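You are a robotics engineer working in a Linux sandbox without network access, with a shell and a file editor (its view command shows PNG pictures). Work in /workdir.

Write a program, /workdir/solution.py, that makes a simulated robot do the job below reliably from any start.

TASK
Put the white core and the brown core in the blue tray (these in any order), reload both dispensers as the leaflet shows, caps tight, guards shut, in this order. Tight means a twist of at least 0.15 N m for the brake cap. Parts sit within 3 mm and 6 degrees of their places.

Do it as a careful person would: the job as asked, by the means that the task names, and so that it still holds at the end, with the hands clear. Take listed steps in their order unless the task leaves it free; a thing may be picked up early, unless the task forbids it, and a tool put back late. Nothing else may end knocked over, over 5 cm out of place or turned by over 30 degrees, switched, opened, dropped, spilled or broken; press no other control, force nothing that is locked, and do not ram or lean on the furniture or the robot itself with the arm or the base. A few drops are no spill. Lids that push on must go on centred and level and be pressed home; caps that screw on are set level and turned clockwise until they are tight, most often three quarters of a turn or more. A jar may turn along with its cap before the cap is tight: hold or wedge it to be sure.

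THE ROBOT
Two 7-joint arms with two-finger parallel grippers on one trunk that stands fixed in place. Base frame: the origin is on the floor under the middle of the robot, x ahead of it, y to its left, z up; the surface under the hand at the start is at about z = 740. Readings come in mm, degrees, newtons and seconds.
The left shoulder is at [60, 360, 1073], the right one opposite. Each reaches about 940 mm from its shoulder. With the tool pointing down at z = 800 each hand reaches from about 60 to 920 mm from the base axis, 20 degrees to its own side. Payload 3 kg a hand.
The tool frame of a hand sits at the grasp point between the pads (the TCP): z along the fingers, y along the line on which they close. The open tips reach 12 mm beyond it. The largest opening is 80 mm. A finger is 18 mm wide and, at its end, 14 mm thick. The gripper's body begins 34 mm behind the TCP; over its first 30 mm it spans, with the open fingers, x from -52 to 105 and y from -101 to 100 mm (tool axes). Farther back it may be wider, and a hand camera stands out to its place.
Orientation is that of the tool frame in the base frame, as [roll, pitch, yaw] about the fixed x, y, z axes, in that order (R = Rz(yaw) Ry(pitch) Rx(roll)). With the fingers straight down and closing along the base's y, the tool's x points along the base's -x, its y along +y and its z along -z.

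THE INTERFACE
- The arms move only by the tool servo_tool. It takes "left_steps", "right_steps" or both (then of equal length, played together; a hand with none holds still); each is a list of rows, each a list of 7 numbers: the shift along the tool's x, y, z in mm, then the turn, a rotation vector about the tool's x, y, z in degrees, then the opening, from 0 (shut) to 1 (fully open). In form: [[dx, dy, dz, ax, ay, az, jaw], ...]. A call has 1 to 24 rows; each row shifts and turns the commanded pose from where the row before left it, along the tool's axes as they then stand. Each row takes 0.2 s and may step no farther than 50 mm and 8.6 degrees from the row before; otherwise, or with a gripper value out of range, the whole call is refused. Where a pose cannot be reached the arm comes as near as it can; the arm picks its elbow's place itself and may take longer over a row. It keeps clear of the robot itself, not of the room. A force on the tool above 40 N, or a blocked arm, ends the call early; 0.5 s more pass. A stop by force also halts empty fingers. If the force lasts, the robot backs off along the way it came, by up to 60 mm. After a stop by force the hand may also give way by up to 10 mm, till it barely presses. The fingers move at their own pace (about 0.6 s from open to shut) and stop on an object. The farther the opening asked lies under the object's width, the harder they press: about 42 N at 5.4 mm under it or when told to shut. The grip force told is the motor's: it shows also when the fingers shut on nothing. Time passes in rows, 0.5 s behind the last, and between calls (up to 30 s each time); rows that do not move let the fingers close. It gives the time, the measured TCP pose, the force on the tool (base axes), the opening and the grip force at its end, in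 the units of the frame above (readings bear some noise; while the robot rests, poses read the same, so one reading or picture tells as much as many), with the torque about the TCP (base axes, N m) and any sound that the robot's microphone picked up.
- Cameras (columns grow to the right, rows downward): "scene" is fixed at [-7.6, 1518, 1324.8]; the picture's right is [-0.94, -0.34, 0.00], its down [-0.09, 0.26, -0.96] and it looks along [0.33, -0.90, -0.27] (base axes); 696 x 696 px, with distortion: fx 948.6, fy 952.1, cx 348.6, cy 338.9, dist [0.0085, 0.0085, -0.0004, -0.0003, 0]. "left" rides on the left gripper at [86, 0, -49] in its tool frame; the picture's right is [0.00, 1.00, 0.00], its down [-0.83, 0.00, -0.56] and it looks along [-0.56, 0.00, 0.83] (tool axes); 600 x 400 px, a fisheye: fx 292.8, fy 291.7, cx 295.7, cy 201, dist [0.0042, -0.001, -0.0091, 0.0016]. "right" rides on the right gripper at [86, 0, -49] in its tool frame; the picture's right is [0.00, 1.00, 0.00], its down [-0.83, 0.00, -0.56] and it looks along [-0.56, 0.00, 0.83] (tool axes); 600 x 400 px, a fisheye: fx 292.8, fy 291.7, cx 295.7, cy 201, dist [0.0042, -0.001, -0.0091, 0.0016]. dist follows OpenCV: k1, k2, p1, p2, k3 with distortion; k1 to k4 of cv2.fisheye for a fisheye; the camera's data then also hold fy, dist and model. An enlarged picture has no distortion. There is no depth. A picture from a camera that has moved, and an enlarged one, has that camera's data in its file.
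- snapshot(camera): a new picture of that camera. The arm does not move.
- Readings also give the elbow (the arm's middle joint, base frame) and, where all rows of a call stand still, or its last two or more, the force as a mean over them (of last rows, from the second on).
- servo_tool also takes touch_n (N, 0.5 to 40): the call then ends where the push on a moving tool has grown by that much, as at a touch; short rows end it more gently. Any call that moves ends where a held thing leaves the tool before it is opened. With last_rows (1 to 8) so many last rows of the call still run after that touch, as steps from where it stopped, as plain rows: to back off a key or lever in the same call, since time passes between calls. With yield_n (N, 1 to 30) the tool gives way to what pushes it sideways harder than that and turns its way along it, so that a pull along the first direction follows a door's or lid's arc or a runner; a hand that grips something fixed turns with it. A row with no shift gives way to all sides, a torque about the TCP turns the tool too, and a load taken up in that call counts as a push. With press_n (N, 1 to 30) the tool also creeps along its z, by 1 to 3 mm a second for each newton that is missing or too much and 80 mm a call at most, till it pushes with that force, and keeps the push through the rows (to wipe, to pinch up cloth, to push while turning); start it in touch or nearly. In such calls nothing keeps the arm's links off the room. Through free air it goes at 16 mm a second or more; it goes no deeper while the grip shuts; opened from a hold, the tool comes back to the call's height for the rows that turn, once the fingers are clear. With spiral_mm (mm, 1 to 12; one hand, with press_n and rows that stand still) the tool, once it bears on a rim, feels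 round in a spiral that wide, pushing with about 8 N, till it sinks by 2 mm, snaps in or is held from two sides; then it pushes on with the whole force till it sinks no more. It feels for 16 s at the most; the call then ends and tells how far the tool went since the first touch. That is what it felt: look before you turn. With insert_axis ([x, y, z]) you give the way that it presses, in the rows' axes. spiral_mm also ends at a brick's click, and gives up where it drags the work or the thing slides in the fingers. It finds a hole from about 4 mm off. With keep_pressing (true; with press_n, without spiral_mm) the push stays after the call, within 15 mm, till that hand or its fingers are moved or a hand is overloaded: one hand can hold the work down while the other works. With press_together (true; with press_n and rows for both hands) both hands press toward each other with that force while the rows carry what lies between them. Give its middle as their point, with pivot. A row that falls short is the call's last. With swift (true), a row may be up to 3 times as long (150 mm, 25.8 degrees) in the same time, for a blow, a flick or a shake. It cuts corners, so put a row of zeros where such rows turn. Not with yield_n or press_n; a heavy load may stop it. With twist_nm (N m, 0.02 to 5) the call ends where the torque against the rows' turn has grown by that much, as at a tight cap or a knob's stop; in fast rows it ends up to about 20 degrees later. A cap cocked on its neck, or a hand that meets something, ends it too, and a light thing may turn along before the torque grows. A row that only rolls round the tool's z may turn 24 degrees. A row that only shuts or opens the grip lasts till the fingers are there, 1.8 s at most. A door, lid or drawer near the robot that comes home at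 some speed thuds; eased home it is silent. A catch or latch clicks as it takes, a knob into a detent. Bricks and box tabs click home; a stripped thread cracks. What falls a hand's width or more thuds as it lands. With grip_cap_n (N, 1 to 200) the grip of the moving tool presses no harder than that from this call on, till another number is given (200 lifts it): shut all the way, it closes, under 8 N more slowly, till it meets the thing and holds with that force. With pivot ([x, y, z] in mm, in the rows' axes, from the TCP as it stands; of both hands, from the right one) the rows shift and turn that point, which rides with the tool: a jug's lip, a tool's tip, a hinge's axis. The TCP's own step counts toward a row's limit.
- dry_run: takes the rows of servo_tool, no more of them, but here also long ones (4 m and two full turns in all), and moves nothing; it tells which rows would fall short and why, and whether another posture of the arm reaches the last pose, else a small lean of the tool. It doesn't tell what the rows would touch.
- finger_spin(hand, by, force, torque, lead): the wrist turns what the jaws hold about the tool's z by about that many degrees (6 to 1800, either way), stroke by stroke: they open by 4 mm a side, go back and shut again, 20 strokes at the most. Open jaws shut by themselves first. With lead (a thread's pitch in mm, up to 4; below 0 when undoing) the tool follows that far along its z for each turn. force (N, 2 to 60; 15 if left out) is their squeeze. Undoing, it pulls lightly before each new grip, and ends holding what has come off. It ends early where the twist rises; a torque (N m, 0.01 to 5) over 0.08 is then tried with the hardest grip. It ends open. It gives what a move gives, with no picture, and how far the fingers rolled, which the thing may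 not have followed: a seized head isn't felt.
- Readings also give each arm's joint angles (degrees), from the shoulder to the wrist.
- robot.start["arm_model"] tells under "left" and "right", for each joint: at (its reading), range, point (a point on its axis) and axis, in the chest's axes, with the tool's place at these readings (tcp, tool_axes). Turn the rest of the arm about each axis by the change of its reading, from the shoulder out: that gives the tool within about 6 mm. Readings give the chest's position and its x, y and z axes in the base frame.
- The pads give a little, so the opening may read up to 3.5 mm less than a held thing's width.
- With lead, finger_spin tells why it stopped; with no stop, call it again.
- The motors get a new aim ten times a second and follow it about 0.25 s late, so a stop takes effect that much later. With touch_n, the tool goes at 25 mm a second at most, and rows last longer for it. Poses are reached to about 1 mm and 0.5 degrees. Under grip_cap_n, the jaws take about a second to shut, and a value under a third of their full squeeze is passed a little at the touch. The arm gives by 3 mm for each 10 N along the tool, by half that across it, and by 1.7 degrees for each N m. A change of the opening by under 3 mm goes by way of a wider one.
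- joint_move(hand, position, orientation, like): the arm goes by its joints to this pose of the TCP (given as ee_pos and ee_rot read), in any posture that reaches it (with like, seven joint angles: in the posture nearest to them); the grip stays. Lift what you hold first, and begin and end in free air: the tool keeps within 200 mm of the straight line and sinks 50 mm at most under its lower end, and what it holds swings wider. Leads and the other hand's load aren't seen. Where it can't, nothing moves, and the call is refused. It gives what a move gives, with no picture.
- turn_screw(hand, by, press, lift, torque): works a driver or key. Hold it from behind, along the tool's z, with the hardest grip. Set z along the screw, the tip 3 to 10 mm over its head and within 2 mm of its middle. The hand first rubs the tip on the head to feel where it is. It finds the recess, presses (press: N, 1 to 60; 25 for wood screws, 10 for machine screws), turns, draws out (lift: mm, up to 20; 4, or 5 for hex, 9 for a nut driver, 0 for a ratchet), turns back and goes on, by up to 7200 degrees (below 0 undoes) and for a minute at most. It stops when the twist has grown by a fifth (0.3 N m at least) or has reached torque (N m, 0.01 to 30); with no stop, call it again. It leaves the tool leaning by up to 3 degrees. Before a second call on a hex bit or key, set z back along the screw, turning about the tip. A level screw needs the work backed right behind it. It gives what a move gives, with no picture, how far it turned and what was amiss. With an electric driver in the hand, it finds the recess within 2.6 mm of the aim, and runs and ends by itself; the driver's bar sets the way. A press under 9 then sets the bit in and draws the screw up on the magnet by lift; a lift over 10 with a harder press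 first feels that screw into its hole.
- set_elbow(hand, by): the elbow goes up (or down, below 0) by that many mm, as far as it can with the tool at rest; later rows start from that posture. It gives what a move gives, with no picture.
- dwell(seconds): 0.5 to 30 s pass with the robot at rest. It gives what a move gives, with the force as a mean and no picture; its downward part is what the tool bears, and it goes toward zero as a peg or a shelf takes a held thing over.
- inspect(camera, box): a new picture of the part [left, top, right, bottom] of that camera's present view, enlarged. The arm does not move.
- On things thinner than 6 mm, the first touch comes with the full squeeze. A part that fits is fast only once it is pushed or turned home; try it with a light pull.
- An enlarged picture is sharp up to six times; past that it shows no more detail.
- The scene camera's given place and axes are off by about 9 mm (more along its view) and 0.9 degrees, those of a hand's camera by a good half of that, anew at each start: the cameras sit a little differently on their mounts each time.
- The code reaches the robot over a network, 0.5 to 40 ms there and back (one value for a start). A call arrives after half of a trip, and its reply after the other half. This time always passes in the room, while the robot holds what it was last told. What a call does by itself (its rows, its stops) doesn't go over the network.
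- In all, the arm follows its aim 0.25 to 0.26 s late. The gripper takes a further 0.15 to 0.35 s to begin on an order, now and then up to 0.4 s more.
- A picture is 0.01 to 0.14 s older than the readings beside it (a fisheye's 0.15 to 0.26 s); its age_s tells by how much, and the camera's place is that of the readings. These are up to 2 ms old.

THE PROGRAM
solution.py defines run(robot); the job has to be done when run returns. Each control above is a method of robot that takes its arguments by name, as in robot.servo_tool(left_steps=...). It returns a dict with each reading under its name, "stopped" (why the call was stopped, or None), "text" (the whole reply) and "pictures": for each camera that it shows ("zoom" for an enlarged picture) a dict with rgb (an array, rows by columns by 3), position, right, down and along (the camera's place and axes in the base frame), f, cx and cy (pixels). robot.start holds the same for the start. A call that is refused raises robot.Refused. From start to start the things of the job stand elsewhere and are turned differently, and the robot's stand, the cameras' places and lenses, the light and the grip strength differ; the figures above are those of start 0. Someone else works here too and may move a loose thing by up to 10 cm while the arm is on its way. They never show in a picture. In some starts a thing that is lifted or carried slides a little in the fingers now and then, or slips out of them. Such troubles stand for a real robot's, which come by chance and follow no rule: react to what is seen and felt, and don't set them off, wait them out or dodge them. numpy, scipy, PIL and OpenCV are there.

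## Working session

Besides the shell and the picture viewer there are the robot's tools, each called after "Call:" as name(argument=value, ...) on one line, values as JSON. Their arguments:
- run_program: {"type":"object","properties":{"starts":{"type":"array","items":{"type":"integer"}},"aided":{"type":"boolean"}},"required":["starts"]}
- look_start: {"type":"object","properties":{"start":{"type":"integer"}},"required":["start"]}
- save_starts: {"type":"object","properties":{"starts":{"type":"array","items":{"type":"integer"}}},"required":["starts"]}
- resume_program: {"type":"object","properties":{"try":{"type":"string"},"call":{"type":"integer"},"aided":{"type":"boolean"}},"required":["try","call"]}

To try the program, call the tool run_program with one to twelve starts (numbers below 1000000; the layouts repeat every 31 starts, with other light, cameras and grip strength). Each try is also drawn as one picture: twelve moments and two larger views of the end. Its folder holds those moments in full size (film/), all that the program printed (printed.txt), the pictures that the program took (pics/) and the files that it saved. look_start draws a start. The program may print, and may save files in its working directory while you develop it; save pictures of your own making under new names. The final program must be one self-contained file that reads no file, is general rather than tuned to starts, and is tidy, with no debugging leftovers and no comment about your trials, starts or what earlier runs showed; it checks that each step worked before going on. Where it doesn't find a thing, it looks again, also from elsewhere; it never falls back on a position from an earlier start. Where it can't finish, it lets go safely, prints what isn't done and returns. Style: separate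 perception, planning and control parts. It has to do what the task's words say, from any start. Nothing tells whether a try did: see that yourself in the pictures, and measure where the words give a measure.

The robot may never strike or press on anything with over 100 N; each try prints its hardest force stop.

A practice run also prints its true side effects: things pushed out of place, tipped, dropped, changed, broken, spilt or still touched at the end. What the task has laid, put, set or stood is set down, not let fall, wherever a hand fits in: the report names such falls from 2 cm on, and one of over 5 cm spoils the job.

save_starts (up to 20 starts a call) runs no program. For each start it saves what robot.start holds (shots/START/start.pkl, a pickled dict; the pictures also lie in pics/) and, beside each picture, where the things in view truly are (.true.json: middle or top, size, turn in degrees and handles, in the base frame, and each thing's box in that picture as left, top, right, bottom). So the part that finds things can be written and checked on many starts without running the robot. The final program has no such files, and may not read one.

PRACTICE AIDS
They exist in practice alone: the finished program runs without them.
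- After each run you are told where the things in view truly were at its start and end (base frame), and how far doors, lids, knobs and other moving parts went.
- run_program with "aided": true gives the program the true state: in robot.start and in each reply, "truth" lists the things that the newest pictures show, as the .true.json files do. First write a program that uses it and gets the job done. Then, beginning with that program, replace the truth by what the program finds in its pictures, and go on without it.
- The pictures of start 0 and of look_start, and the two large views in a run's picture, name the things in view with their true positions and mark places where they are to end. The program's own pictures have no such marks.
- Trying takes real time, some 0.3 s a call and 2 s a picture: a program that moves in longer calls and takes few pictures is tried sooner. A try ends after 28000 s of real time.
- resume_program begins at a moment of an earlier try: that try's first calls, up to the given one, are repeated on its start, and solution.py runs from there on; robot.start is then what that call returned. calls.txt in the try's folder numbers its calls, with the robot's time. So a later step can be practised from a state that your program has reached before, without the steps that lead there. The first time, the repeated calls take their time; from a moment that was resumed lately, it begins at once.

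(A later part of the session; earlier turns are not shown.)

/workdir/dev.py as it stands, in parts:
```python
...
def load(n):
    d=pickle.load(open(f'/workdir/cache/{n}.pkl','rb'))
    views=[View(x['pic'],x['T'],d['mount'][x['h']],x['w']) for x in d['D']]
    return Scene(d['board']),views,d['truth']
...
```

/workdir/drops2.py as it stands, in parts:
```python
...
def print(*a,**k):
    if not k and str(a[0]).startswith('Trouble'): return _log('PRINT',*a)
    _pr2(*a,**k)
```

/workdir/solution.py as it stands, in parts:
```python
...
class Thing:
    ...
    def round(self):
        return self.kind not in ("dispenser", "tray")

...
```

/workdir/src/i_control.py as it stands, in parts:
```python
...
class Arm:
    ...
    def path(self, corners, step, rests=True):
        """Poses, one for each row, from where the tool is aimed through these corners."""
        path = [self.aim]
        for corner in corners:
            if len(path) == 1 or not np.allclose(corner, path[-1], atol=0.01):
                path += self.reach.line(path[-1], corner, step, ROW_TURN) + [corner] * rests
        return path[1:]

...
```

View /workdir/v/ends.png

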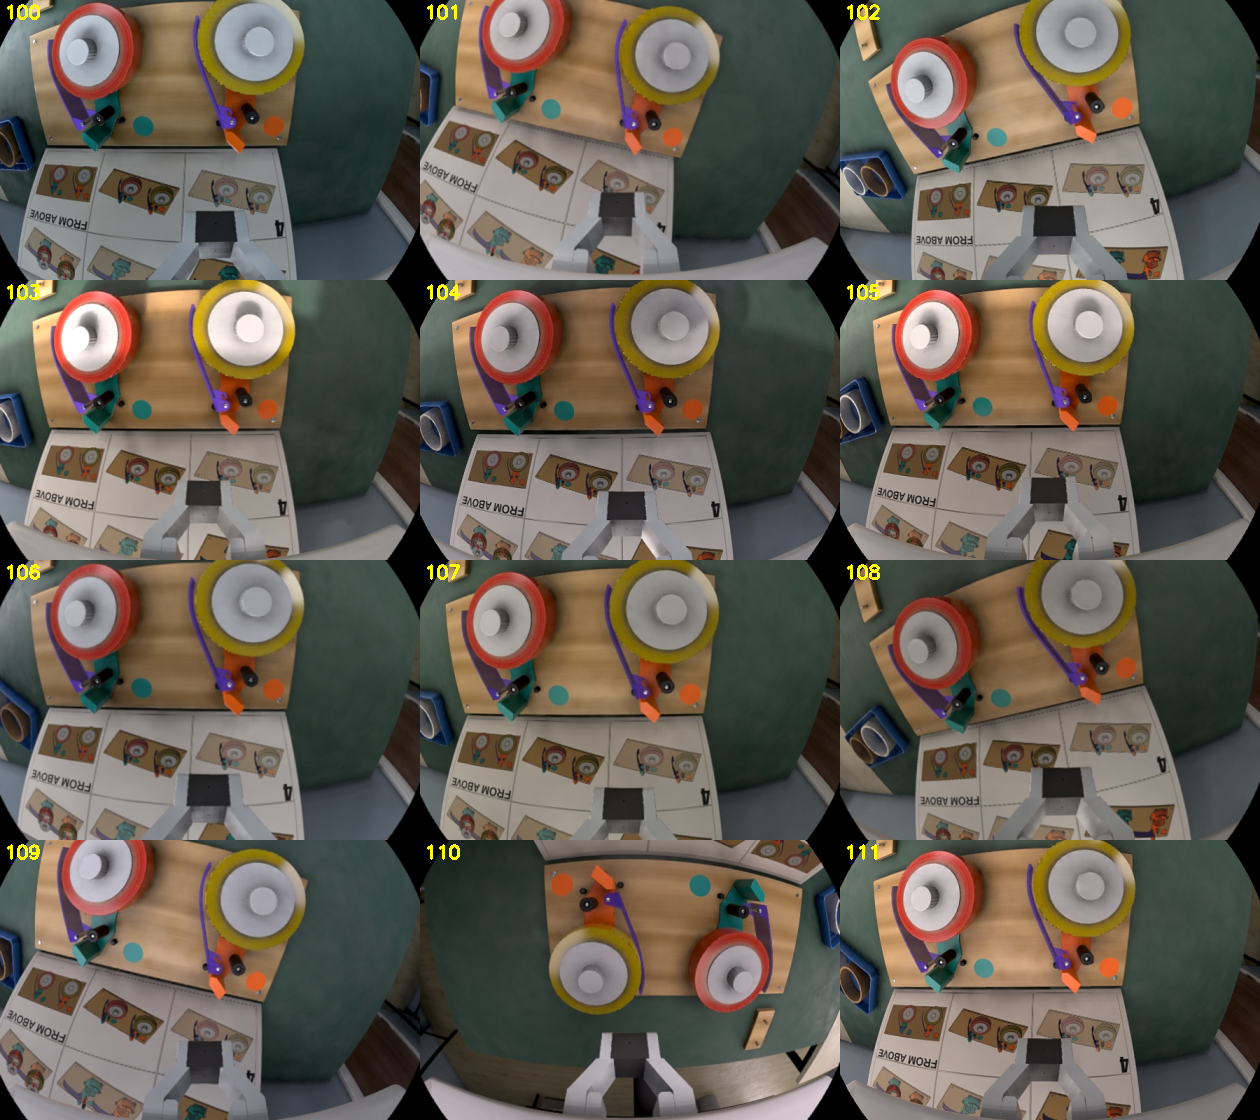

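View /workdir/v/slips.png

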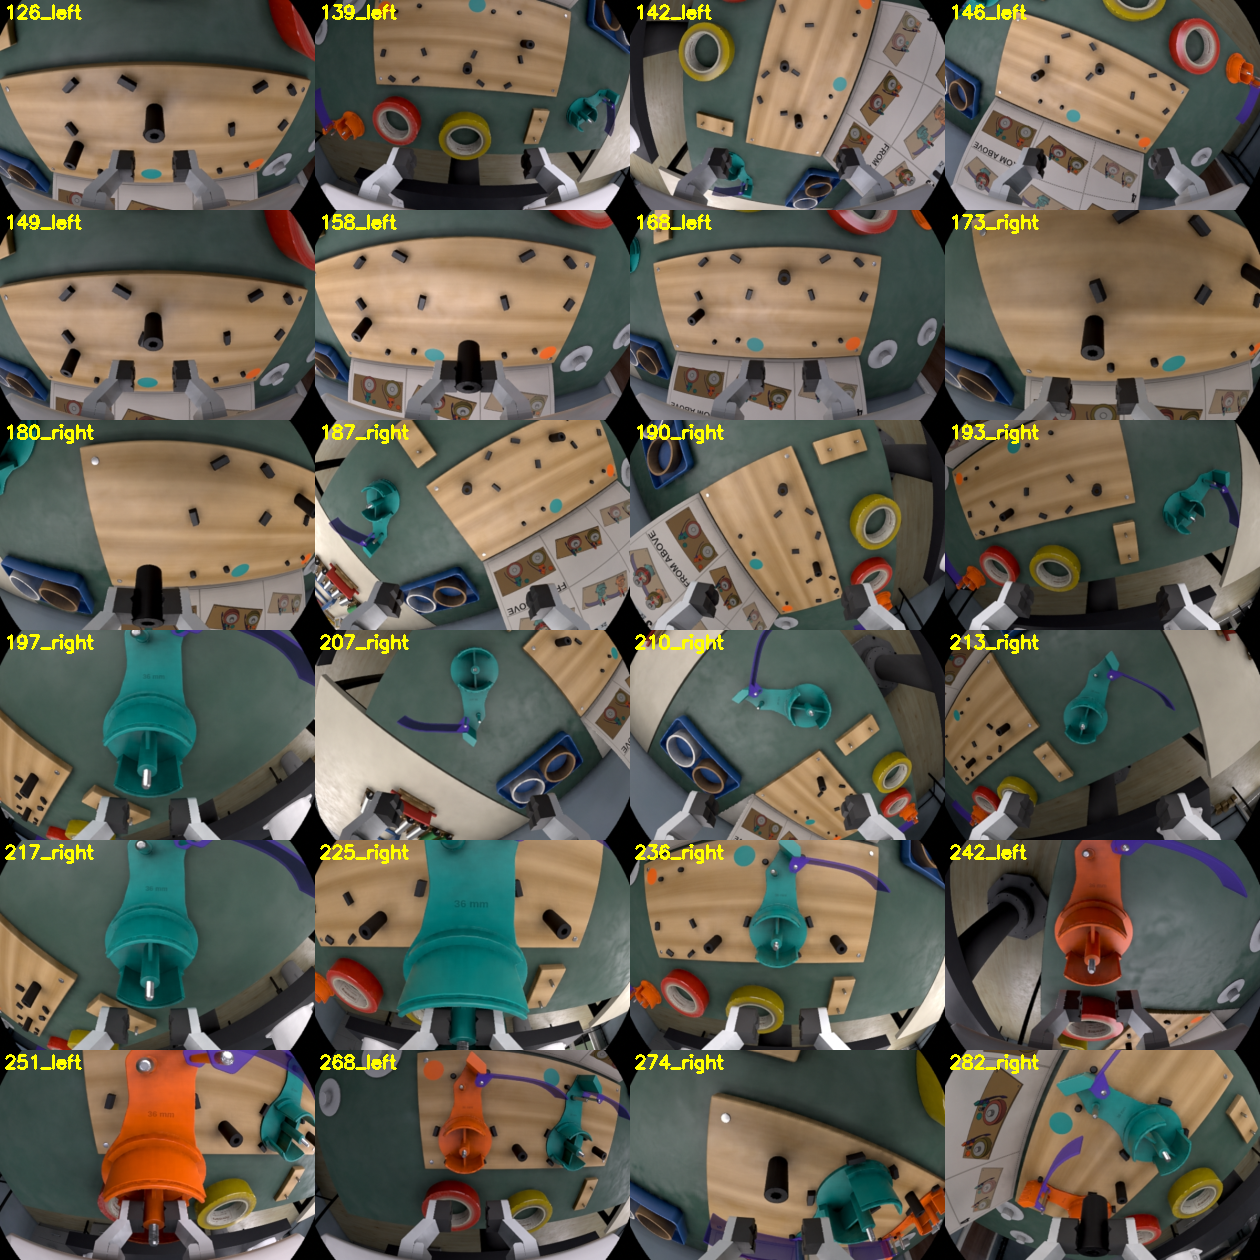

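```bash
cd /workdir && cat > t72.py <<'E'
import glob,cv2,numpy as np,os
def pics(run): return sorted(f for f in glob.glob(f'runs/{run}/pics/*.png') if not os.path.basename(f).startswith('000'))
def tile(f,label,size=(315,210)):
    im=cv2.resize(cv2.imread(f),size,interpolation=cv2.INTER_AREA); cv2.putText(im,label,(4,18),0,0.55,(0,255,255),2); return im
ims=[tile(p,f'{n} '+os.path.basename(p)[:-4]) for n in (106,109) for p in pics(f'044_start{n}')[-13:-5]]
cv2.imwrite('v/caps.png',np.vstack([np.hstack(ims[i:i+4]) for i in range(0,16,4)]))
E
python t72.py
```

```text
(no output)
```

View /workdir/v/caps.png

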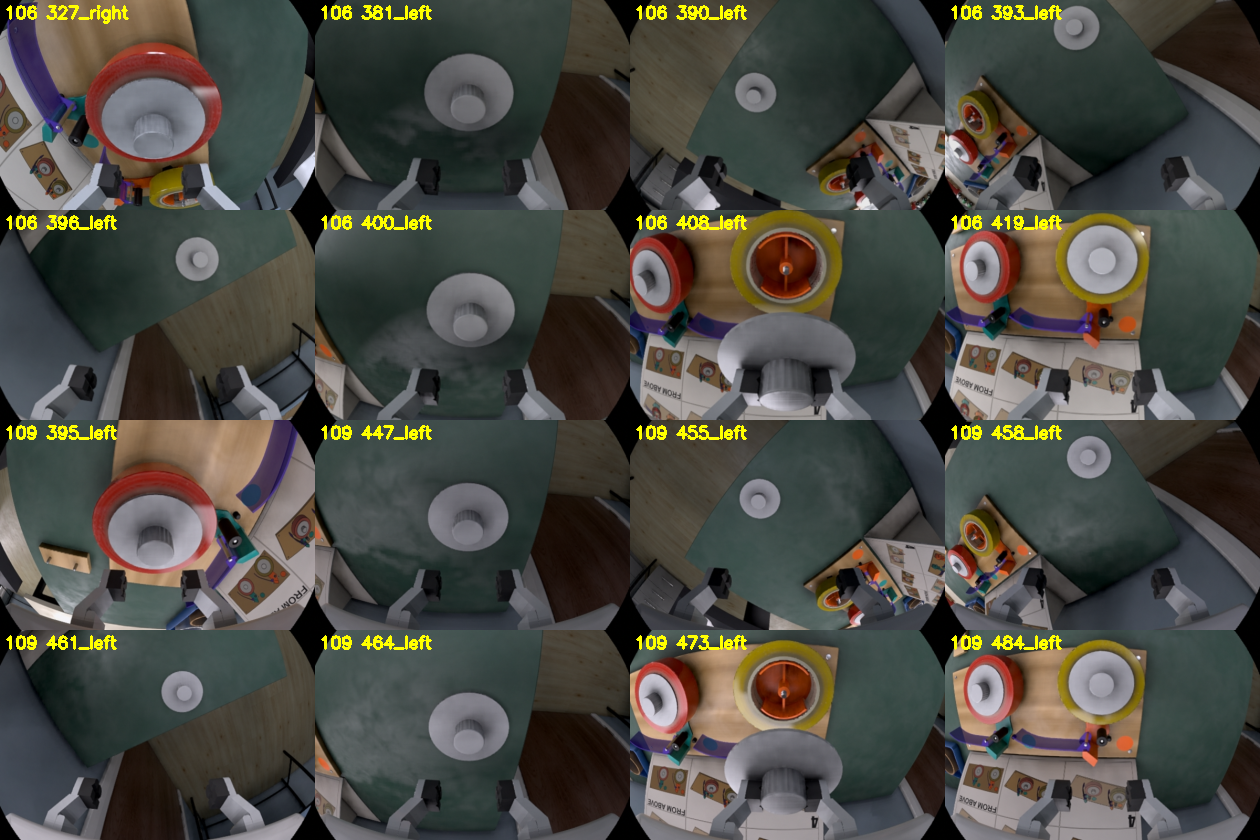

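```bash
cd /workdir && python - <<'E'
import json,numpy as np
for run,a,b in (('044_start106','381_left','400_left'),('044_start109','447_left','464_left')):
    p=[np.array(json.load(open(f'runs/{run}/pics/{n}.json'))['position']) for n in (a,b)]
    print(run,p[0].round(),p[1].round(),'hover pose shifted by',np.linalg.norm((p[1]-p[0])[:2]).round())
E
cmp solution.py runs/044_start100/solution.py && echo same file
```

```text
044_start106 [590. 400. 876.] [496. 410. 873.] hover pose shifted by 94.0
044_start109 [663. 458. 874.] [608. 474. 874.] hover pose shifted by 57.0
same file
```

Call:
run_program(starts=[112,113,114,115,116,117,118,119,120,121,122,123], aided=false)

```text
start 112: the program ran to its end; ended at 825 s after 403 calls; force stops 0; side effects: none; picture: runs/045_start112/film.png
truly, at the start (base frame, mm): white core middle [437.0, 262.0, 770.0], turned 161.0 degrees; scrap tray top [702.0, -410.0, 744.0], turned -83.0 degrees; brown core middle [405.0, -327.0, 770.0], turned 172.0 degrees; orange hand dispenser middle [465.0, 297.0, 770.0], turned -39.0 degrees; pressure roller middle [467.0, -197.0, 758.0], turned 14.0 degrees; yellow refill roll middle [392.0, -86.0, 757.0], turned 88.0 degrees; teal hand dispenser middle [450.0, -333.0, 770.0], turned -98.0 degrees; pressure roller middle [403.0, -223.0, 772.0], turned -139.0 degrees; red refill roll middle [397.0, 55.0, 757.0], turned -87.0 degrees; brake cap middle [790.0, 336.0, 751.0], turned 170.0 degrees; brake cap middle [624.0, 262.0, 751.0], turned 79.0 degrees; orange hand dispenser guard middle [561.0, 286.0, 770.0], turned to 70.0 degrees (shut 14.0, open 70.0); leaflet middle [794.0, -30.0, 873.0], turned -90.0 degrees; teal hand dispenser guard middle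 [489.0, -422.0, 770.0], turned to 70.0 degrees (shut 14.0, open 70.0); blue tray middle [702.0, -410.0, 755.0], turned -83.0 degrees
truly, at the end (base frame, mm): white core middle [696.0, -362.0, 762.0], turned 94.0 degrees; scrap tray top [702.0, -410.0, 744.0], turned -83.0 degrees; brown core middle [708.0, -458.0, 762.0], turned -123.0 degrees; orange hand dispenser middle [588.0, 105.0, 782.0], turned -91.0 degrees; pressure roller middle [630.0, -81.0, 781.0], turned 132.0 degrees; yellow refill roll middle [543.0, 105.0, 781.0], turned 111.0 degrees; teal hand dispenser middle [588.0, -85.0, 782.0], turned -90.0 degrees; pressure roller middle [630.0, 108.0, 781.0], turned -27.0 degrees; red refill roll middle [543.0, -84.0, 781.0], turned -106.0 degrees; brake cap middle [543.0, 106.0, 810.0], turned 155.0 degrees; brake cap middle [543.0, -85.0, 810.0], turned 80.0 degrees; end stop middle [535.0, -710.0, 773.0], turned -90.0 degrees; blue tray middle [702.0, -410.0, 755.0], turned -83.0 degrees
truly, parts that move: orange hand dispenser guard turns from 14 (shut) to 70 (open) degrees: 70 at the start, 7 to 71 on the way, 7 at the end; teal hand dispenser guard turns from 14 (shut) to 70 (open) degrees: 70 at the start, 7.9 to 70 on the way, 7.9 at the end
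Working on: the white core into the tray
Working on: the brown core into the tray
Working on: the teal dispenser into its nest
Working on: the orange dispenser into its nest
Working on: a roller onto the teal dispenser
Working on: a roller onto the orange dispenser
Working on: the red roll onto the teal dispenser
Working on: the yellow roll onto the orange dispenser
Working on: a cap onto the teal dispenser
Working on: the cap of the teal dispenser tight
Working on: a cap onto the orange dispenser
Working on: the cap of the orange dispenser tight
Working on: the guard of the teal dispenser shut
Working on: the guard of the orange dispenser shut
All done.

start 113: the program ran to its end; ended at 865 s after 438 calls; force stops 0; side effects: none; picture: runs/045_start113/film.png
truly, at the start (base frame, mm): white core middle [694.0, 310.0, 770.0], turned -143.0 degrees; scrap tray top [786.0, -338.0, 744.0], turned -93.0 degrees; brown core middle [609.0, -409.0, 770.0], turned -56.0 degrees; orange hand dispenser middle [681.0, 353.0, 770.0], turned 17.0 degrees; pressure roller middle [721.0, 20.0, 770.0], turned 173.0 degrees; yellow refill roll middle [540.0, -40.0, 757.0], turned 87.0 degrees; teal hand dispenser middle [584.0, -372.0, 770.0], turned 34.0 degrees; pressure roller middle [524.0, -144.0, 772.0], turned 176.0 degrees; red refill roll middle [531.0, 140.0, 757.0], turned -52.0 degrees; brake cap middle [921.0, 324.0, 751.0], turned -82.0 degrees; brake cap middle [531.0, 437.0, 751.0], turned -43.0 degrees; teal hand dispenser guard middle [624.0, -284.0, 770.0], turned to 70.0 degrees (shut 14.0, open 70.0); orange hand dispenser guard middle [745.0, 425.0, 770.0], turned to 70.0 degrees (shut 14.0, open 70.0); blue tray middle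 [786.0, -338.0, 755.0], turned -93.0 degrees; leaflet middle [944.0, 20.0, 873.0], turned -90.0 degrees
truly, at the end (base frame, mm): white core middle [785.0, -385.0, 762.0], turned -110.0 degrees; scrap tray top [786.0, -338.0, 744.0], turned -93.0 degrees; brown core middle [788.0, -290.0, 762.0], turned -39.0 degrees; orange hand dispenser middle [739.0, 154.0, 782.0], turned -91.0 degrees; pressure roller middle [779.0, -31.0, 781.0], turned 82.0 degrees; yellow refill roll middle [694.0, 156.0, 781.0], turned -112.0 degrees; teal hand dispenser middle [738.0, -35.0, 782.0], turned -90.0 degrees; pressure roller middle [781.0, 158.0, 781.0], turned -136.0 degrees; red refill roll middle [692.0, -36.0, 781.0], turned 128.0 degrees; brake cap middle [693.0, -35.0, 810.0], turned -96.0 degrees; brake cap middle [694.0, 155.0, 810.0], turned -53.0 degrees; end stop middle [685.0, -660.0, 773.0], turned -90.0 degrees
truly, parts that move: teal hand dispenser guard turns from 14 (shut) to 70 (open) degrees: 70 at the start, 5.7 to 70 on the way, 5.7 at the end; orange hand dispenser guard turns from 14 (shut) to 70 (open) degrees: 70 at the start, 6.6 to 74.4 on the way, 6.6 at the end
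Working on: the white core into the tray
Working on: the brown core into the tray
Working on: the teal dispenser into its nest
Working on: the orange dispenser into its nest
Working on: a roller onto the teal dispenser
Working on: a roller onto the orange dispenser
Working on: the red roll onto the teal dispenser
Working on: the yellow roll onto the orange dispenser
Working on: a cap onto the teal dispenser
Working on: the cap of the teal dispenser tight
Working on: a cap onto the orange dispenser
Working on: the cap of the orange dispenser tight
Working on: the guard of the teal dispenser shut
Working on: the guard of the orange dispenser shut
All done.

start 114: the program ran to its end; ended at 1414 s after 563 calls; force stops 0; side effects: none; picture: runs/045_start114/film.png
truly, at the start (base frame, mm): white core middle [616.0, 224.0, 770.0], turned 117.0 degrees; scrap tray top [891.0, -408.0, 744.0], turned -70.0 degrees; brown core middle [663.0, -420.0, 770.0], turned -122.0 degrees; orange hand dispenser middle [661.0, 229.0, 770.0], turned -83.0 degrees; pressure roller middle [801.0, 78.0, 770.0], turned -51.0 degrees; yellow refill roll middle [654.0, -100.0, 757.0], turned 90.0 degrees; teal hand dispenser middle [687.0, -382.0, 770.0], turned -32.0 degrees; pressure roller middle [565.0, -142.0, 758.0], turned -103.0 degrees; red refill roll middle [606.0, 60.0, 757.0], turned 96.0 degrees; brake cap middle [790.0, 385.0, 751.0], turned 20.0 degrees; brake cap middle [902.0, 259.0, 751.0], turned 79.0 degrees; orange hand dispenser guard middle [721.0, 154.0, 770.0], turned to 70.0 degrees (shut 14.0, open 70.0); teal hand dispenser guard middle [784.0, -382.0, 770.0], turned to 70.0 degrees (shut 14.0, open 70.0)
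truly, at the end (base frame, mm): white core middle [873.0, -363.0, 762.0], turned 98.0 degrees; scrap tray top [891.0, -408.0, 744.0], turned -70.0 degrees; brown core middle [905.0, -454.0, 762.0], turned -124.0 degrees; orange hand dispenser middle [837.0, 106.0, 782.0], turned -90.0 degrees; pressure roller middle [880.0, -81.0, 781.0], turned 40.0 degrees; yellow refill roll middle [792.0, 105.0, 781.0], turned -115.0 degrees; teal hand dispenser middle [838.0, -85.0, 782.0], turned -90.0 degrees; pressure roller middle [879.0, 110.0, 781.0], turned -123.0 degrees; red refill roll middle [793.0, -85.0, 781.0], turned -84.0 degrees; brake cap middle [792.0, 106.0, 810.0], turned 147.0 degrees; brake cap middle [793.0, -84.0, 810.0], turned 45.0 degrees
truly, parts that move: orange hand dispenser guard turns from 14 (shut) to 70 (open) degrees: 70 at the start, 58.6 to 70.4 on the way, 58.6 at the end; teal hand dispenser guard turns from 14 (shut) to 70 (open) degrees: 70 at the start, 5.7 to 75.2 on the way, 5.7 at the end; light switch rocker turns from -7 (shut) to 7 (open) degrees: 7 at the start, 7 to 7 on the way, 7 at the end
Working on: the white core into the tray
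Working on: the brown core into the tray
Working on: the teal dispenser into its nest
Working on: the orange dispenser into its nest
Working on: a roller onto the teal dispenser
Working on: a roller onto the orange dispenser
Working on: the red roll onto the teal dispenser
Working on: the yellow roll onto the orange dispenser
Working on: a cap onto the teal dispenser
Working on: the cap of the teal dispenser tight
Working on: a cap onto the orange dispenser
Working on: the cap of the orange dispenser tight
Working on: the guard of the teal dispenser shut
Working on: the guard of the orange dispenser shut
Stopped: too many tries came to nothing. Not done: the guard of the orange dispenser shut

start 115: the program ran to its end; ended at 1205 s after 591 calls; force stops 0; side effects: none; picture: runs/045_start115/film.png
truly, at the start (base frame, mm): white core middle [546.0, 339.0, 770.0], turned -112.0 degrees; scrap tray top [826.0, -400.0, 744.0], turned -117.0 degrees; brown core middle [501.0, -310.0, 770.0], turned -178.0 degrees; orange hand dispenser middle [512.0, 370.0, 770.0], turned 48.0 degrees; pressure roller middle [570.0, -383.0, 758.0], turned 159.0 degrees; yellow refill roll middle [487.0, -125.0, 757.0], turned 116.0 degrees; teal hand dispenser middle [546.0, -309.0, 770.0], turned -88.0 degrees; pressure roller middle [609.0, -70.0, 770.0], turned -69.0 degrees; red refill roll middle [506.0, 140.0, 757.0], turned -133.0 degrees; brake cap middle [787.0, 365.0, 751.0], turned 115.0 degrees; brake cap middle [669.0, 289.0, 751.0], turned 3.0 degrees; teal hand dispenser guard middle [600.0, -389.0, 770.0], turned to 70.0 degrees (shut 14.0, open 70.0); orange hand dispenser guard middle [530.0, 465.0, 770.0], turned to 70.0 degrees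 (shut 14.0, open 70.0); leaflet middle [895.0, -20.0, 873.0], turned -90.0 degrees; blue tray middle [826.0, -400.0, 755.0], turned -117.0 degrees
truly, at the end (base frame, mm): white core middle [848.0, -356.0, 762.0], turned 51.0 degrees; scrap tray top [826.0, -400.0, 744.0], turned -117.0 degrees; brown core middle [803.0, -443.0, 762.0], turned -173.0 degrees; orange hand dispenser middle [687.0, 105.0, 782.0], turned -91.0 degrees; pressure roller middle [729.0, 108.0, 781.0], turned 52.0 degrees; yellow refill roll middle [642.0, 104.0, 781.0], turned 128.0 degrees; teal hand dispenser middle [688.0, -85.0, 782.0], turned -91.0 degrees; pressure roller middle [730.0, -82.0, 781.0], turned 52.0 degrees; red refill roll middle [642.0, -85.0, 781.0], turned -131.0 degrees; brake cap middle [642.0, 105.0, 810.0], turned 107.0 degrees; brake cap middle [643.0, -85.0, 810.0], turned -4.0 degrees; end stop middle [635.0, -710.0, 773.0], turned -90.0 degrees
truly, parts that move: teal hand dispenser guard turns from 14 (shut) to 70 (open) degrees: 70 at the start, 6.6 to 70 on the way, 6.6 at the end; orange hand dispenser guard turns from 14 (shut) to 70 (open) degrees: 70 at the start, 5.8 to 75.3 on the way, 5.8 at the end
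Working on: the white core into the tray
Working on: the brown core into the tray
Working on: the teal dispenser into its nest
Trouble: it slipped out of the fingers
Working on: the orange dispenser into its nest
Working on: a roller onto the teal dispenser
Working on: a roller onto the orange dispenser
Trouble: it slipped out of the fingers
Trouble: the orange dispenser has left its nest
Working on: the orange dispenser into its nest
Working on: a roller onto the orange dispenser
Working on: the red roll onto the teal dispenser
Working on: the yellow roll onto the orange dispenser
Working on: a cap onto the teal dispenser
Trouble: it slipped out of the fingers
Working on: the cap of the teal dispenser tight
Working on: a cap onto the orange dispenser
Working on: the cap of the orange dispenser tight
Working on: the guard of the teal dispenser shut
Working on: the guard of the orange dispenser shut
All done.

start 116: the program ran to its end; ended at 836 s after 418 calls; force stops 0; side effects: none; picture: runs/045_start116/film.png
truly, at the start (base frame, mm): white core middle [515.0, 344.0, 770.0], turned -159.0 degrees; scrap tray top [758.0, -381.0, 744.0], turned -88.0 degrees; brown core middle [489.0, -319.0, 770.0], turned 179.0 degrees; orange hand dispenser middle [514.0, 389.0, 770.0], turned 1.0 degrees; pressure roller middle [676.0, -71.0, 770.0], turned -79.0 degrees; yellow refill roll middle [467.0, -123.0, 757.0], turned -54.0 degrees; teal hand dispenser middle [534.0, -320.0, 770.0], turned -91.0 degrees; pressure roller middle [478.0, -400.0, 758.0], turned 99.0 degrees; red refill roll middle [520.0, 159.0, 757.0], turned 139.0 degrees; brake cap middle [839.0, 389.0, 751.0], turned -122.0 degrees; brake cap middle [703.0,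 272.0, 751.0], turned 77.0 degrees; orange hand dispenser guard middle [595.0, 442.0, 770.0], turned to 70.0 degrees (shut 14.0, open 70.0); teal hand dispenser guard middle [584.0, -402.0, 770.0], turned to 70.0 degrees (shut 14.0, open 70.0); blue tray middle [758.0, -381.0, 755.0], turned -88.0 degrees
truly, at the end (base frame, mm): white core middle [761.0, -429.0, 762.0], turned 82.0 degrees; scrap tray top [758.0, -381.0, 744.0], turned -88.0 degrees; brown core middle [756.0, -333.0, 762.0], turned -33.0 degrees; orange hand dispenser middle [688.0, 104.0, 782.0], turned -91.0 degrees; pressure roller middle [729.0, -82.0, 781.0], turned 12.0 degrees; yellow refill roll middle [643.0, 105.0, 781.0], turned -32.0 degrees; teal hand dispenser middle [688.0, -85.0, 782.0], turned -91.0 degrees; pressure roller middle [730.0, 108.0, 781.0], turned 103.0 degrees; red refill roll middle [642.0, -85.0, 781.0], turned -61.0 degrees; brake cap middle [643.0, 105.0, 810.0], turned -134.0 degrees; brake cap middle [643.0, -84.0, 810.0], turned 66.0 degrees; end stop middle [635.0, -710.0, 773.0], turned -90.0 degrees
truly, parts that move: orange hand dispenser guard turns from 14 (shut) to 70 (open) degrees: 70 at the start, 6.1 to 71.8 on the way, 6.1 at the end; teal hand dispenser guard turns from 14 (shut) to 70 (open) degrees: 70 at the start, 7.6 to 70.6 on the way, 7.6 at the end; door lever turns from 0 (shut) to 40 (open) degrees: -0 at the start, -0 to -0 on the way, -0 at the end
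Working on: the white core into the tray
Working on: the brown core into the tray
Working on: the teal dispenser into its nest
Working on: the orange dispenser into its nest
Working on: a roller onto the teal dispenser
Working on: a roller onto the orange dispenser
Working on: the red roll onto the teal dispenser
Working on: the yellow roll onto the orange dispenser
Working on: a cap onto the teal dispenser
Working on: the cap of the teal dispenser tight
Working on: a cap onto the orange dispenser
Working on: the cap of the orange dispenser tight
Working on: the guard of the teal dispenser shut
Working on: the guard of the orange dispenser shut
All done.

start 117: the program ran to its end; ended at 889 s after 456 calls; force stops 0; side effects: none; picture: runs/045_start117/film.png
truly, at the start (base frame, mm): white core middle [593.0, 357.0, 770.0], turned 179.0 degrees; scrap tray top [698.0, -364.0, 744.0], turned -89.0 degrees; brown core middle [563.0, -349.0, 770.0], turned -2.0 degrees; orange hand dispenser middle [609.0, 399.0, 770.0], turned -21.0 degrees; pressure roller middle [696.0, -150.0, 770.0], turned -121.0 degrees; yellow refill roll middle [494.0, -54.0, 757.0], turned 87.0 degrees; teal hand dispenser middle [518.0, -348.0, 770.0], turned 88.0 degrees; pressure roller middle [542.0, 50.0, 758.0], turned -155.0 degrees; red refill roll middle [500.0, 189.0, 757.0], turned -47.0 degrees; brake cap middle [803.0, 431.0, 751.0], turned -97.0 degrees; brake cap middle [762.0, 315.0, 751.0], turned 80.0 degrees; orange hand dispenser guard middle [704.0, 417.0, 770.0], turned to 70.0 degrees (shut 14.0, open 70.0); blue tray middle [698.0, -364.0, 755.0], turned -89.0 degrees; teal hand dispenser guard middle [469.0, -264.0, 770.0],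 turned to 70.0 degrees (shut 14.0, open 70.0); leaflet middle [894.0, 20.0, 873.0], turned -90.0 degrees
truly, at the end (base frame, mm): white core middle [697.0, -315.0, 762.0], turned -155.0 degrees; scrap tray top [698.0, -364.0, 744.0], turned -89.0 degrees; brown core middle [699.0, -412.0, 762.0], turned 37.0 degrees; orange hand dispenser middle [687.0, 155.0, 782.0], turned -90.0 degrees; pressure roller middle [730.0, -32.0, 781.0], turned -12.0 degrees; yellow refill roll middle [643.0, 155.0, 781.0], turned -80.0 degrees; teal hand dispenser middle [688.0, -35.0, 782.0], turned -90.0 degrees; pressure roller middle [729.0, 158.0, 781.0], turned 147.0 degrees; red refill roll middle [643.0, -34.0, 781.0], turned 132.0 degrees; brake cap middle [642.0, 155.0, 810.0], turned -115.0 degrees; brake cap middle [643.0, -35.0, 810.0], turned 67.0 degrees; end stop middle [635.0, -660.0, 773.0], turned -90.0 degrees; steel roller middle [510.0, -800.0, 763.0], turned 0.0 degrees; blue tray middle [698.0, -364.0, 755.0], turned -89.0 degrees
truly, parts that move: orange hand dispenser guard turns from 14 (shut) to 70 (open) degrees: 70 at the start, 6.6 to 70.6 on the way, 6.6 at the end; teal hand dispenser guard turns from 14 (shut) to 70 (open) degrees: 70 at the start, 6.2 to 70 on the way, 6.2 at the end
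Working on: the white core into the tray
Working on: the brown core into the tray
Working on: the teal dispenser into its nest
Working on: the orange dispenser into its nest
Working on: a roller onto the teal dispenser
Working on: a roller onto the orange dispenser
Working on: the red roll onto the teal dispenser
Working on: the yellow roll onto the orange dispenser
Working on: a cap onto the teal dispenser
Working on: the cap of the teal dispenser tight
Working on: a cap onto the orange dispenser
Trouble: it slipped out of the fingers
Working on: the cap of the orange dispenser tight
Working on: the guard of the teal dispenser shut
Working on: the guard of the orange dispenser shut
All done.

start 118: the program ran to its end; ended at 900 s after 454 calls; force stops 0; side effects: none; picture: runs/045_start118/film.png
truly, at the start (base frame, mm): white core middle [606.0, 429.0, 770.0], turned -101.0 degrees; scrap tray top [853.0, -286.0, 744.0], turned -72.0 degrees; brown core middle [577.0, -213.0, 770.0], turned 0.0 degrees; orange hand dispenser middle [568.0, 452.0, 770.0], turned 59.0 degrees; pressure roller middle [787.0, 75.0, 770.0], turned -49.0 degrees; yellow refill roll middle [527.0, 24.0, 757.0], turned 89.0 degrees; teal hand dispenser middle [532.0, -213.0, 770.0], turned 90.0 degrees; pressure roller middle [743.0, 105.0, 770.0], turned 8.0 degrees; red refill roll middle [542.0, 181.0, 757.0], turned -108.0 degrees; brake cap middle [925.0, 462.0, 751.0], turned -176.0 degrees; brake cap middle [787.0, 383.0, 751.0], turned -24.0 degrees; teal hand dispenser guard middle [481.0, -130.0, 770.0], turned to 70.0 degrees (shut 14.0, open 70.0); orange hand dispenser guard middle [567.0, 549.0, 770.0], turned to 70.0 degrees (shut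 14.0, open 70.0); blue tray middle [853.0, -286.0, 755.0], turned -72.0 degrees; leaflet middle [941.0, 69.0, 873.0], turned -90.0 degrees
truly, at the end (base frame, mm): white core middle [868.0, -332.0, 762.0], turned 69.0 degrees; scrap tray top [853.0, -286.0, 744.0], turned -72.0 degrees; brown core middle [838.0, -241.0, 762.0], turned 155.0 degrees; orange hand dispenser middle [737.0, 205.0, 782.0], turned -91.0 degrees; pressure roller middle [780.0, 19.0, 781.0], turned -108.0 degrees; yellow refill roll middle [692.0, 206.0, 781.0], turned 90.0 degrees; teal hand dispenser middle [738.0, 14.0, 782.0], turned -90.0 degrees; pressure roller middle [779.0, 209.0, 781.0], turned -51.0 degrees; red refill roll middle [693.0, 14.0, 781.0], turned -109.0 degrees; brake cap middle [692.0, 206.0, 810.0], turned -174.0 degrees; brake cap middle [693.0, 15.0, 810.0], turned -34.0 degrees; end stop middle [685.0, -610.0, 773.0], turned -90.0 degrees; steel roller middle [560.0, -750.0, 763.0], turned 0.0 degrees; steel roller middle [610.0, -750.0, 763.0], turned 0.0 degrees
truly, parts that move: teal hand dispenser guard turns from 14 (shut) to 70 (open) degrees: 70 at the start, 5.6 to 70.3 on the way, 5.6 at the end; orange hand dispenser guard turns from 14 (shut) to 70 (open) degrees: 70 at the start, 7 to 74.9 on the way, 7 at the end; door lever turns from 0 (shut) to 40 (open) degrees: -0 at the start, -0 to -0 on the way, -0 at the end
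Working on: the white core into the tray
Working on: the brown core into the tray
Working on: the teal dispenser into its nest
Working on: the orange dispenser into its nest
Working on: a roller onto the teal dispenser
Working on: a roller onto the orange dispenser
Working on: the red roll onto the teal dispenser
Working on: the yellow roll onto the orange dispenser
Working on: a cap onto the teal dispenser
Working on: the cap of the teal dispenser tight
Working on: a cap onto the orange dispenser
Working on: the cap of the orange dispenser tight
Working on: the guard of the teal dispenser shut
Working on: the guard of the orange dispenser shut
All done.

start 119: the program ran to its end; ended at 994 s after 491 calls; force stops 0; side effects: none; picture: runs/045_start119/film.png
truly, at the start (base frame, mm): white core middle [520.0, 370.0, 770.0], turned 108.0 degrees; scrap tray top [845.0, -386.0, 744.0], turned -77.0 degrees; brown core middle [492.0, -324.0, 770.0], turned 135.0 degrees; orange hand dispenser middle [565.0, 368.0, 770.0], turned -92.0 degrees; pressure roller middle [700.0, -101.0, 770.0], turned -4.0 degrees; yellow refill roll middle [450.0, -82.0, 757.0], turned -59.0 degrees; teal hand dispenser middle [524.0, -356.0, 770.0], turned -135.0 degrees; pressure roller middle [649.0, -289.0, 758.0], turned 99.0 degrees; red refill roll middle [489.0, 100.0, 757.0], turned 88.0 degrees; brake cap middle [878.0, 335.0, 751.0], turned 166.0 degrees; brake cap middle [735.0, 280.0, 751.0], turned -171.0 degrees; orange hand dispenser guard middle [613.0, 284.0, 770.0], turned to 70.0 degrees (shut 14.0, open 70.0); teal hand dispenser guard middle [502.0, -450.0, 770.0], turned to 70.0 degrees (shut 14.0, open 70.0)
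truly, at the end (base frame, mm): white core middle [833.0, -338.0, 762.0], turned 90.0 degrees; scrap tray top [845.0, -386.0, 744.0], turned -77.0 degrees; brown core middle [853.0, -435.0, 762.0], turned -133.0 degrees; orange hand dispenser middle [688.0, 105.0, 782.0], turned -91.0 degrees; pressure roller middle [730.0, -81.0, 781.0], turned -77.0 degrees; yellow refill roll middle [643.0, 107.0, 781.0], turned 143.0 degrees; teal hand dispenser middle [688.0, -85.0, 782.0], turned -90.0 degrees; pressure roller middle [730.0, 109.0, 781.0], turned -39.0 degrees; red refill roll middle [643.0, -85.0, 781.0], turned 47.0 degrees; brake cap middle [643.0, 106.0, 810.0], turned 155.0 degrees; brake cap middle [643.0, -85.0, 810.0], turned -179.0 degrees; end stop middle [635.0, -710.0, 773.0], turned -90.0 degrees
truly, parts that move: orange hand dispenser guard turns from 14 (shut) to 70 (open) degrees: 70 at the start, 5.7 to 70.2 on the way, 5.7 at the end; teal hand dispenser guard turns from 14 (shut) to 70 (open) degrees: 70 at the start, 4.7 to 71.3 on the way, 4.7 at the end; light switch rocker turns from -7 (shut) to 7 (open) degrees: 7 at the start, 7 to 7 on the way, 7 at the end
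Working on: the white core into the tray
Working on: the brown core into the tray
Working on: the teal dispenser into its nest
Working on: the orange dispenser into its nest
Working on: a roller onto the teal dispenser
Trouble: it slipped out of the fingers
Working on: a roller onto the orange dispenser
Trouble: it slipped out of the fingers
Working on: the red roll onto the teal dispenser
Working on: the yellow roll onto the orange dispenser
Working on: a cap onto the teal dispenser
Working on: the cap of the teal dispenser tight
Working on: a cap onto the orange dispenser
Working on: the cap of the orange dispenser tight
Working on: the guard of the teal dispenser shut
Working on: the guard of the orange dispenser shut
All done.

start 120: the program ran to its end; ended at 968 s after 484 calls; force stops 0; side effects: none; picture: runs/045_start120/film.png
truly, at the start (base frame, mm): white core middle [444.0, 197.0, 770.0], turned -175.0 degrees; scrap tray top [720.0, -424.0, 744.0], turned -98.0 degrees; brown core middle [489.0, -388.0, 770.0], turned 129.0 degrees; orange hand dispenser middle [455.0, 240.0, 770.0], turned -15.0 degrees; pressure roller middle [664.0, -234.0, 770.0], turned -107.0 degrees; yellow refill roll middle [462.0, -142.0, 757.0], turned 163.0 degrees; teal hand dispenser middle [518.0, -423.0, 770.0], turned -141.0 degrees; pressure roller middle [582.0, -205.0, 770.0], turned -47.0 degrees; red refill roll middle [435.0, 35.0, 757.0], turned 103.0 degrees; brake cap middle [649.0, 358.0, 751.0], turned -71.0 degrees; brake cap middle [712.0, 201.0, 751.0], turned -10.0 degrees; orange hand dispenser guard middle [548.0, 268.0, 770.0], turned to 70.0 degrees (shut 14.0, open 70.0); blue tray middle [720.0, -424.0, 755.0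], turned -98.0 degrees; teal hand dispenser guard middle [486.0, -514.0, 770.0], turned to 70.0 degrees (shut 14.0, open 70.0); leaflet middle [844.0, -80.0, 873.0], turned -90.0 degrees
truly, at the end (base frame, mm): white core middle [724.0, -376.0, 762.0], turned 70.0 degrees; scrap tray top [720.0, -424.0, 744.0], turned -98.0 degrees; brown core middle [714.0, -471.0, 762.0], turned -49.0 degrees; orange hand dispenser middle [637.0, 55.0, 782.0], turned -91.0 degrees; pressure roller middle [680.0, -131.0, 781.0], turned -21.0 degrees; yellow refill roll middle [593.0, 56.0, 781.0], turned 5.0 degrees; teal hand dispenser middle [638.0, -135.0, 782.0], turned -91.0 degrees; pressure roller middle [679.0, 59.0, 781.0], turned 77.0 degrees; red refill roll middle [593.0, -134.0, 781.0], turned -113.0 degrees; brake cap middle [592.0, 56.0, 810.0], turned -82.0 degrees; brake cap middle [593.0, -135.0, 810.0], turned -8.0 degrees; end stop middle [585.0, -760.0, 773.0], turned -90.0 degrees; blue tray middle [720.0, -424.0, 755.0], turned -98.0 degrees
truly, parts that move: orange hand dispenser guard turns from 14 (shut) to 70 (open) degrees: 70 at the start, 5.9 to 73.5 on the way, 5.9 at the end; teal hand dispenser guard turns from 14 (shut) to 70 (open) degrees: 70 at the start, 7.1 to 70.5 on the way, 7.1 at the end
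Working on: the white core into the tray
Working on: the brown core into the tray
Working on: the teal dispenser into its nest
Working on: the orange dispenser into its nest
Working on: a roller onto the teal dispenser
Working on: a roller onto the orange dispenser
Working on: the red roll onto the teal dispenser
Working on: the yellow roll onto the orange dispenser
Working on: a cap onto the teal dispenser
Working on: the cap of the teal dispenser tight
Working on: a cap onto the orange dispenser
Working on: the cap of the orange dispenser tight
Working on: the guard of the teal dispenser shut
Working on: the guard of the orange dispenser shut
All done.

start 121: the program ran to its end; ended at 860 s after 425 calls; force stops 0; side effects: none; picture: runs/045_start121/film.png
truly, at the start (base frame, mm): white core middle [510.0, 349.0, 770.0], turned 52.0 degrees; scrap tray top [703.0, -458.0, 744.0], turned -79.0 degrees; brown core middle [518.0, -462.0, 770.0], turned -46.0 degrees; orange hand dispenser middle [534.0, 311.0, 770.0], turned -148.0 degrees; pressure roller middle [638.0, -257.0, 770.0], turned 124.0 degrees; yellow refill roll middle [454.0, -150.0, 757.0], turned 90.0 degrees; teal hand dispenser middle [487.0, -430.0, 770.0], turned 44.0 degrees; pressure roller middle [478.0, -61.0, 758.0], turned -142.0 degrees; red refill roll middle [427.0, 111.0, 757.0], turned -140.0 degrees; brake cap middle [723.0, 398.0, 751.0], turned -40.0 degrees; brake cap middle [768.0, 236.0, 751.0], turned -95.0 degrees; teal hand dispenser guard middle [510.0, -336.0, 770.0], turned to 70.0 degrees (shut 14.0, open 70.0); orange hand dispenser guard middle [492.0, 224.0, 770.0], turned to 70.0 degrees (shut 14.0, open 70.0); leaflet middle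 [844.0, -80.0, 873.0], turned -90.0 degrees; blue tray middle [703.0, -458.0, 755.0], turned -79.0 degrees
truly, at the end (base frame, mm): white core middle [713.0, -504.0, 762.0], turned -89.0 degrees; scrap tray top [703.0, -458.0, 744.0], turned -79.0 degrees; brown core middle [694.0, -412.0, 762.0], turned -13.0 degrees; orange hand dispenser middle [638.0, 54.0, 782.0], turned -91.0 degrees; pressure roller middle [679.0, 58.0, 781.0], turned 57.0 degrees; yellow refill roll middle [592.0, 55.0, 781.0], turned -92.0 degrees; teal hand dispenser middle [638.0, -135.0, 782.0], turned -91.0 degrees; pressure roller middle [679.0, -131.0, 781.0], turned -72.0 degrees; red refill roll middle [592.0, -134.0, 781.0], turned 165.0 degrees; brake cap middle [593.0, 55.0, 810.0], turned -49.0 degrees; brake cap middle [593.0, -134.0, 810.0], turned 121.0 degrees; blue tray middle [703.0, -458.0, 755.0], turned -79.0 degrees; end stop middle [585.0, -760.0, 773.0], turned -90.0 degrees
truly, parts that move: teal hand dispenser guard turns from 14 (shut) to 70 (open) degrees: 70 at the start, 6.7 to 70 on the way, 6.7 at the end; orange hand dispenser guard turns from 14 (shut) to 70 (open) degrees: 70 at the start, 6.2 to 70.1 on the way, 6.2 at the end
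Working on: the white core into the tray
Working on: the brown core into the tray
Working on: the teal dispenser into its nest
Working on: the orange dispenser into its nest
Working on: a roller onto the teal dispenser
Working on: a roller onto the orange dispenser
Working on: the red roll onto the teal dispenser
Working on: the yellow roll onto the orange dispenser
Working on: a cap onto the teal dispenser
Trouble: things are not where they were
Working on: the cap of the teal dispenser tight
Working on: a cap onto the orange dispenser
Working on: the cap of the orange dispenser tight
Working on: the guard of the teal dispenser shut
Working on: the guard of the orange dispenser shut
All done.

start 122: the program ran to its end; ended at 896 s after 458 calls; force stops 0; side effects: none; picture: runs/045_start122/film.png
truly, at the start (base frame, mm): white core middle [521.0, 450.0, 770.0], turned 33.0 degrees; scrap tray top [735.0, -329.0, 744.0], turned -87.0 degrees; brown core middle [493.0, -329.0, 770.0], turned -148.0 degrees; orange hand dispenser middle [531.0, 406.0, 770.0], turned -167.0 degrees; pressure roller middle [746.0, 21.0, 770.0], turned 148.0 degrees; yellow refill roll middle [499.0, -10.0, 757.0], turned -111.0 degrees; teal hand dispenser middle [532.0, -305.0, 770.0], turned -58.0 degrees; pressure roller middle [678.0, -27.0, 770.0], turned 52.0 degrees; red refill roll middle [495.0, 218.0, 757.0], turned -172.0 degrees; brake cap middle [733.0, 480.0, 751.0], turned 0.0 degrees; brake cap middle [726.0, 343.0, 751.0], turned 122.0 degrees; orange hand dispenser guard middle [462.0, 338.0, 770.0], turned to 70.0 degrees (shut 14.0, open 70.0); teal hand dispenser guard middle [619.0, -347.0, 770.0], turned to 70.0 degrees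 (shut 14.0, open 70.0); blue tray middle [735.0, -329.0, 755.0], turned -87.0 degrees; leaflet middle [893.0, 24.0, 873.0], turned -88.0 degrees; light switch rocker middle [983.0, 400.0, 1193.0], turned to 7.0 degrees (shut -7.0, open 7.0)
truly, at the end (base frame, mm): white core middle [733.0, -282.0, 762.0], turned 49.0 degrees; scrap tray top [735.0, -329.0, 744.0], turned -87.0 degrees; brown core middle [736.0, -378.0, 762.0], turned -129.0 degrees; orange hand dispenser middle [687.0, 156.0, 782.0], turned -89.0 degrees; pressure roller middle [729.0, 161.0, 781.0], turned 95.0 degrees; yellow refill roll middle [642.0, 155.0, 781.0], turned -105.0 degrees; teal hand dispenser middle [687.0, -35.0, 782.0], turned -91.0 degrees; pressure roller middle [729.0, -31.0, 781.0], turned 142.0 degrees; red refill roll middle [642.0, -35.0, 781.0], turned 165.0 degrees; brake cap middle [642.0, 156.0, 810.0], turned -8.0 degrees; brake cap middle [642.0, -34.0, 810.0], turned 112.0 degrees; end stop middle [635.0, -660.0, 773.0], turned -90.0 degrees; steel roller middle [510.0, -800.0, 763.0], turned 0.0 degrees
truly, parts that move: orange hand dispenser guard turns from 14 (shut) to 70 (open) degrees: 70 at the start, 5.8 to 78.4 on the way, 5.8 at the end; teal hand dispenser guard turns from 14 (shut) to 70 (open) degrees: 70 at the start, 5.3 to 70.6 on the way, 5.4 at the end; light switch rocker turns from -7 (shut) to 7 (open) degrees: 7 at the start, 7 to 7 on the way, 7 at the end
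Working on: the white core into the tray
Working on: the brown core into the tray
Working on: the teal dispenser into its nest
Working on: the orange dispenser into its nest
Working on: a roller onto the teal dispenser
Working on: a roller onto the orange dispenser
Working on: the red roll onto the teal dispenser
Working on: the yellow roll onto the orange dispenser
Working on: a cap onto the teal dispenser
Working on: the cap of the teal dispenser tight
Working on: a cap onto the orange dispenser
Working on: the cap of the orange dispenser tight
Working on: the guard of the teal dispenser shut
Working on: the guard of the orange dispenser shut
All done.

start 123: the program ran to its end; ended at 884 s after 433 calls; force stops 0; side effects: none; picture: runs/045_start123/film.png
truly, at the start (base frame, mm): white core middle [549.0, 357.0, 770.0], turned -49.0 degrees; scrap tray top [792.0, -415.0, 744.0], turned -84.0 degrees; brown core middle [500.0, -305.0, 770.0], turned -180.0 degrees; orange hand dispenser middle [507.0, 342.0, 770.0], turned 111.0 degrees; pressure roller middle [571.0, -232.0, 754.0], turned -85.0 degrees; yellow refill roll middle [497.0, -54.0, 757.0], turned 94.0 degrees; teal hand dispenser middle [545.0, -305.0, 770.0], turned -90.0 degrees; pressure roller middle [561.0, -385.0, 758.0], turned -155.0 degrees; red refill roll middle [504.0, 134.0, 757.0], turned -140.0 degrees; brake cap middle [687.0, 286.0, 751.0], turned -117.0 degrees; brake cap middle [919.0, 267.0, 751.0], turned 13.0 degrees; teal hand dispenser guard middle [596.0, -387.0, 770.0], turned to 70.0 degrees (shut 14.0, open 70.0); blue tray middle [792.0, -415.0, 755.0], turned -84.0 degrees; orange hand dispenser guard middle [430.0, 400.0, 770.0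], turned to 70.0 degrees (shut 14.0, open 70.0); light switch rocker middle [983.0, 350.0, 1193.0], turned to 7.0 degrees (shut -7.0, open 7.0); end stop middle [635.0, -710.0, 773.0], turned -90.0 degrees
truly, at the end (base frame, mm): white core middle [786.0, -367.0, 762.0], turned -95.0 degrees; scrap tray top [792.0, -415.0, 744.0], turned -85.0 degrees; brown core middle [796.0, -462.0, 762.0], turned 142.0 degrees; orange hand dispenser middle [688.0, 104.0, 782.0], turned -90.0 degrees; pressure roller middle [729.0, -82.0, 781.0], turned 165.0 degrees; yellow refill roll middle [642.0, 105.0, 781.0], turned -93.0 degrees; teal hand dispenser middle [688.0, -85.0, 782.0], turned -91.0 degrees; pressure roller middle [729.0, 108.0, 781.0], turned -67.0 degrees; red refill roll middle [643.0, -84.0, 781.0], turned 27.0 degrees; brake cap middle [643.0, -84.0, 810.0], turned -121.0 degrees; brake cap middle [643.0, 105.0, 810.0], turned 12.0 degrees; end stop middle [635.0, -710.0, 773.0], turned -90.0 degrees
truly, parts that move: teal hand dispenser guard turns from 14 (shut) to 70 (open) degrees: 70 at the start, 5.7 to 70.8 on the way, 5.7 at the end; orange hand dispenser guard turns from 14 (shut) to 70 (open) degrees: 70 at the start, 6.1 to 78.9 on the way, 6.1 at the end; light switch rocker turns from -7 (shut) to 7 (open) degrees: 7 at the start, 7 to 7 on the way, 7 at the end
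Working on: the white core into the tray
Working on: the brown core into the tray
Working on: the teal dispenser into its nest
Working on: the orange dispenser into its nest
Working on: a roller onto the teal dispenser
Working on: a roller onto the orange dispenser
Working on: the red roll onto the teal dispenser
Working on: the yellow roll onto the orange dispenser
Working on: a cap onto the teal dispenser
Working on: the cap of the teal dispenser tight
Working on: a cap onto the orange dispenser
Working on: the cap of the orange dispenser tight
Working on: the guard of the teal dispenser shut
Working on: the guard of the orange dispenser shut
All done.
```

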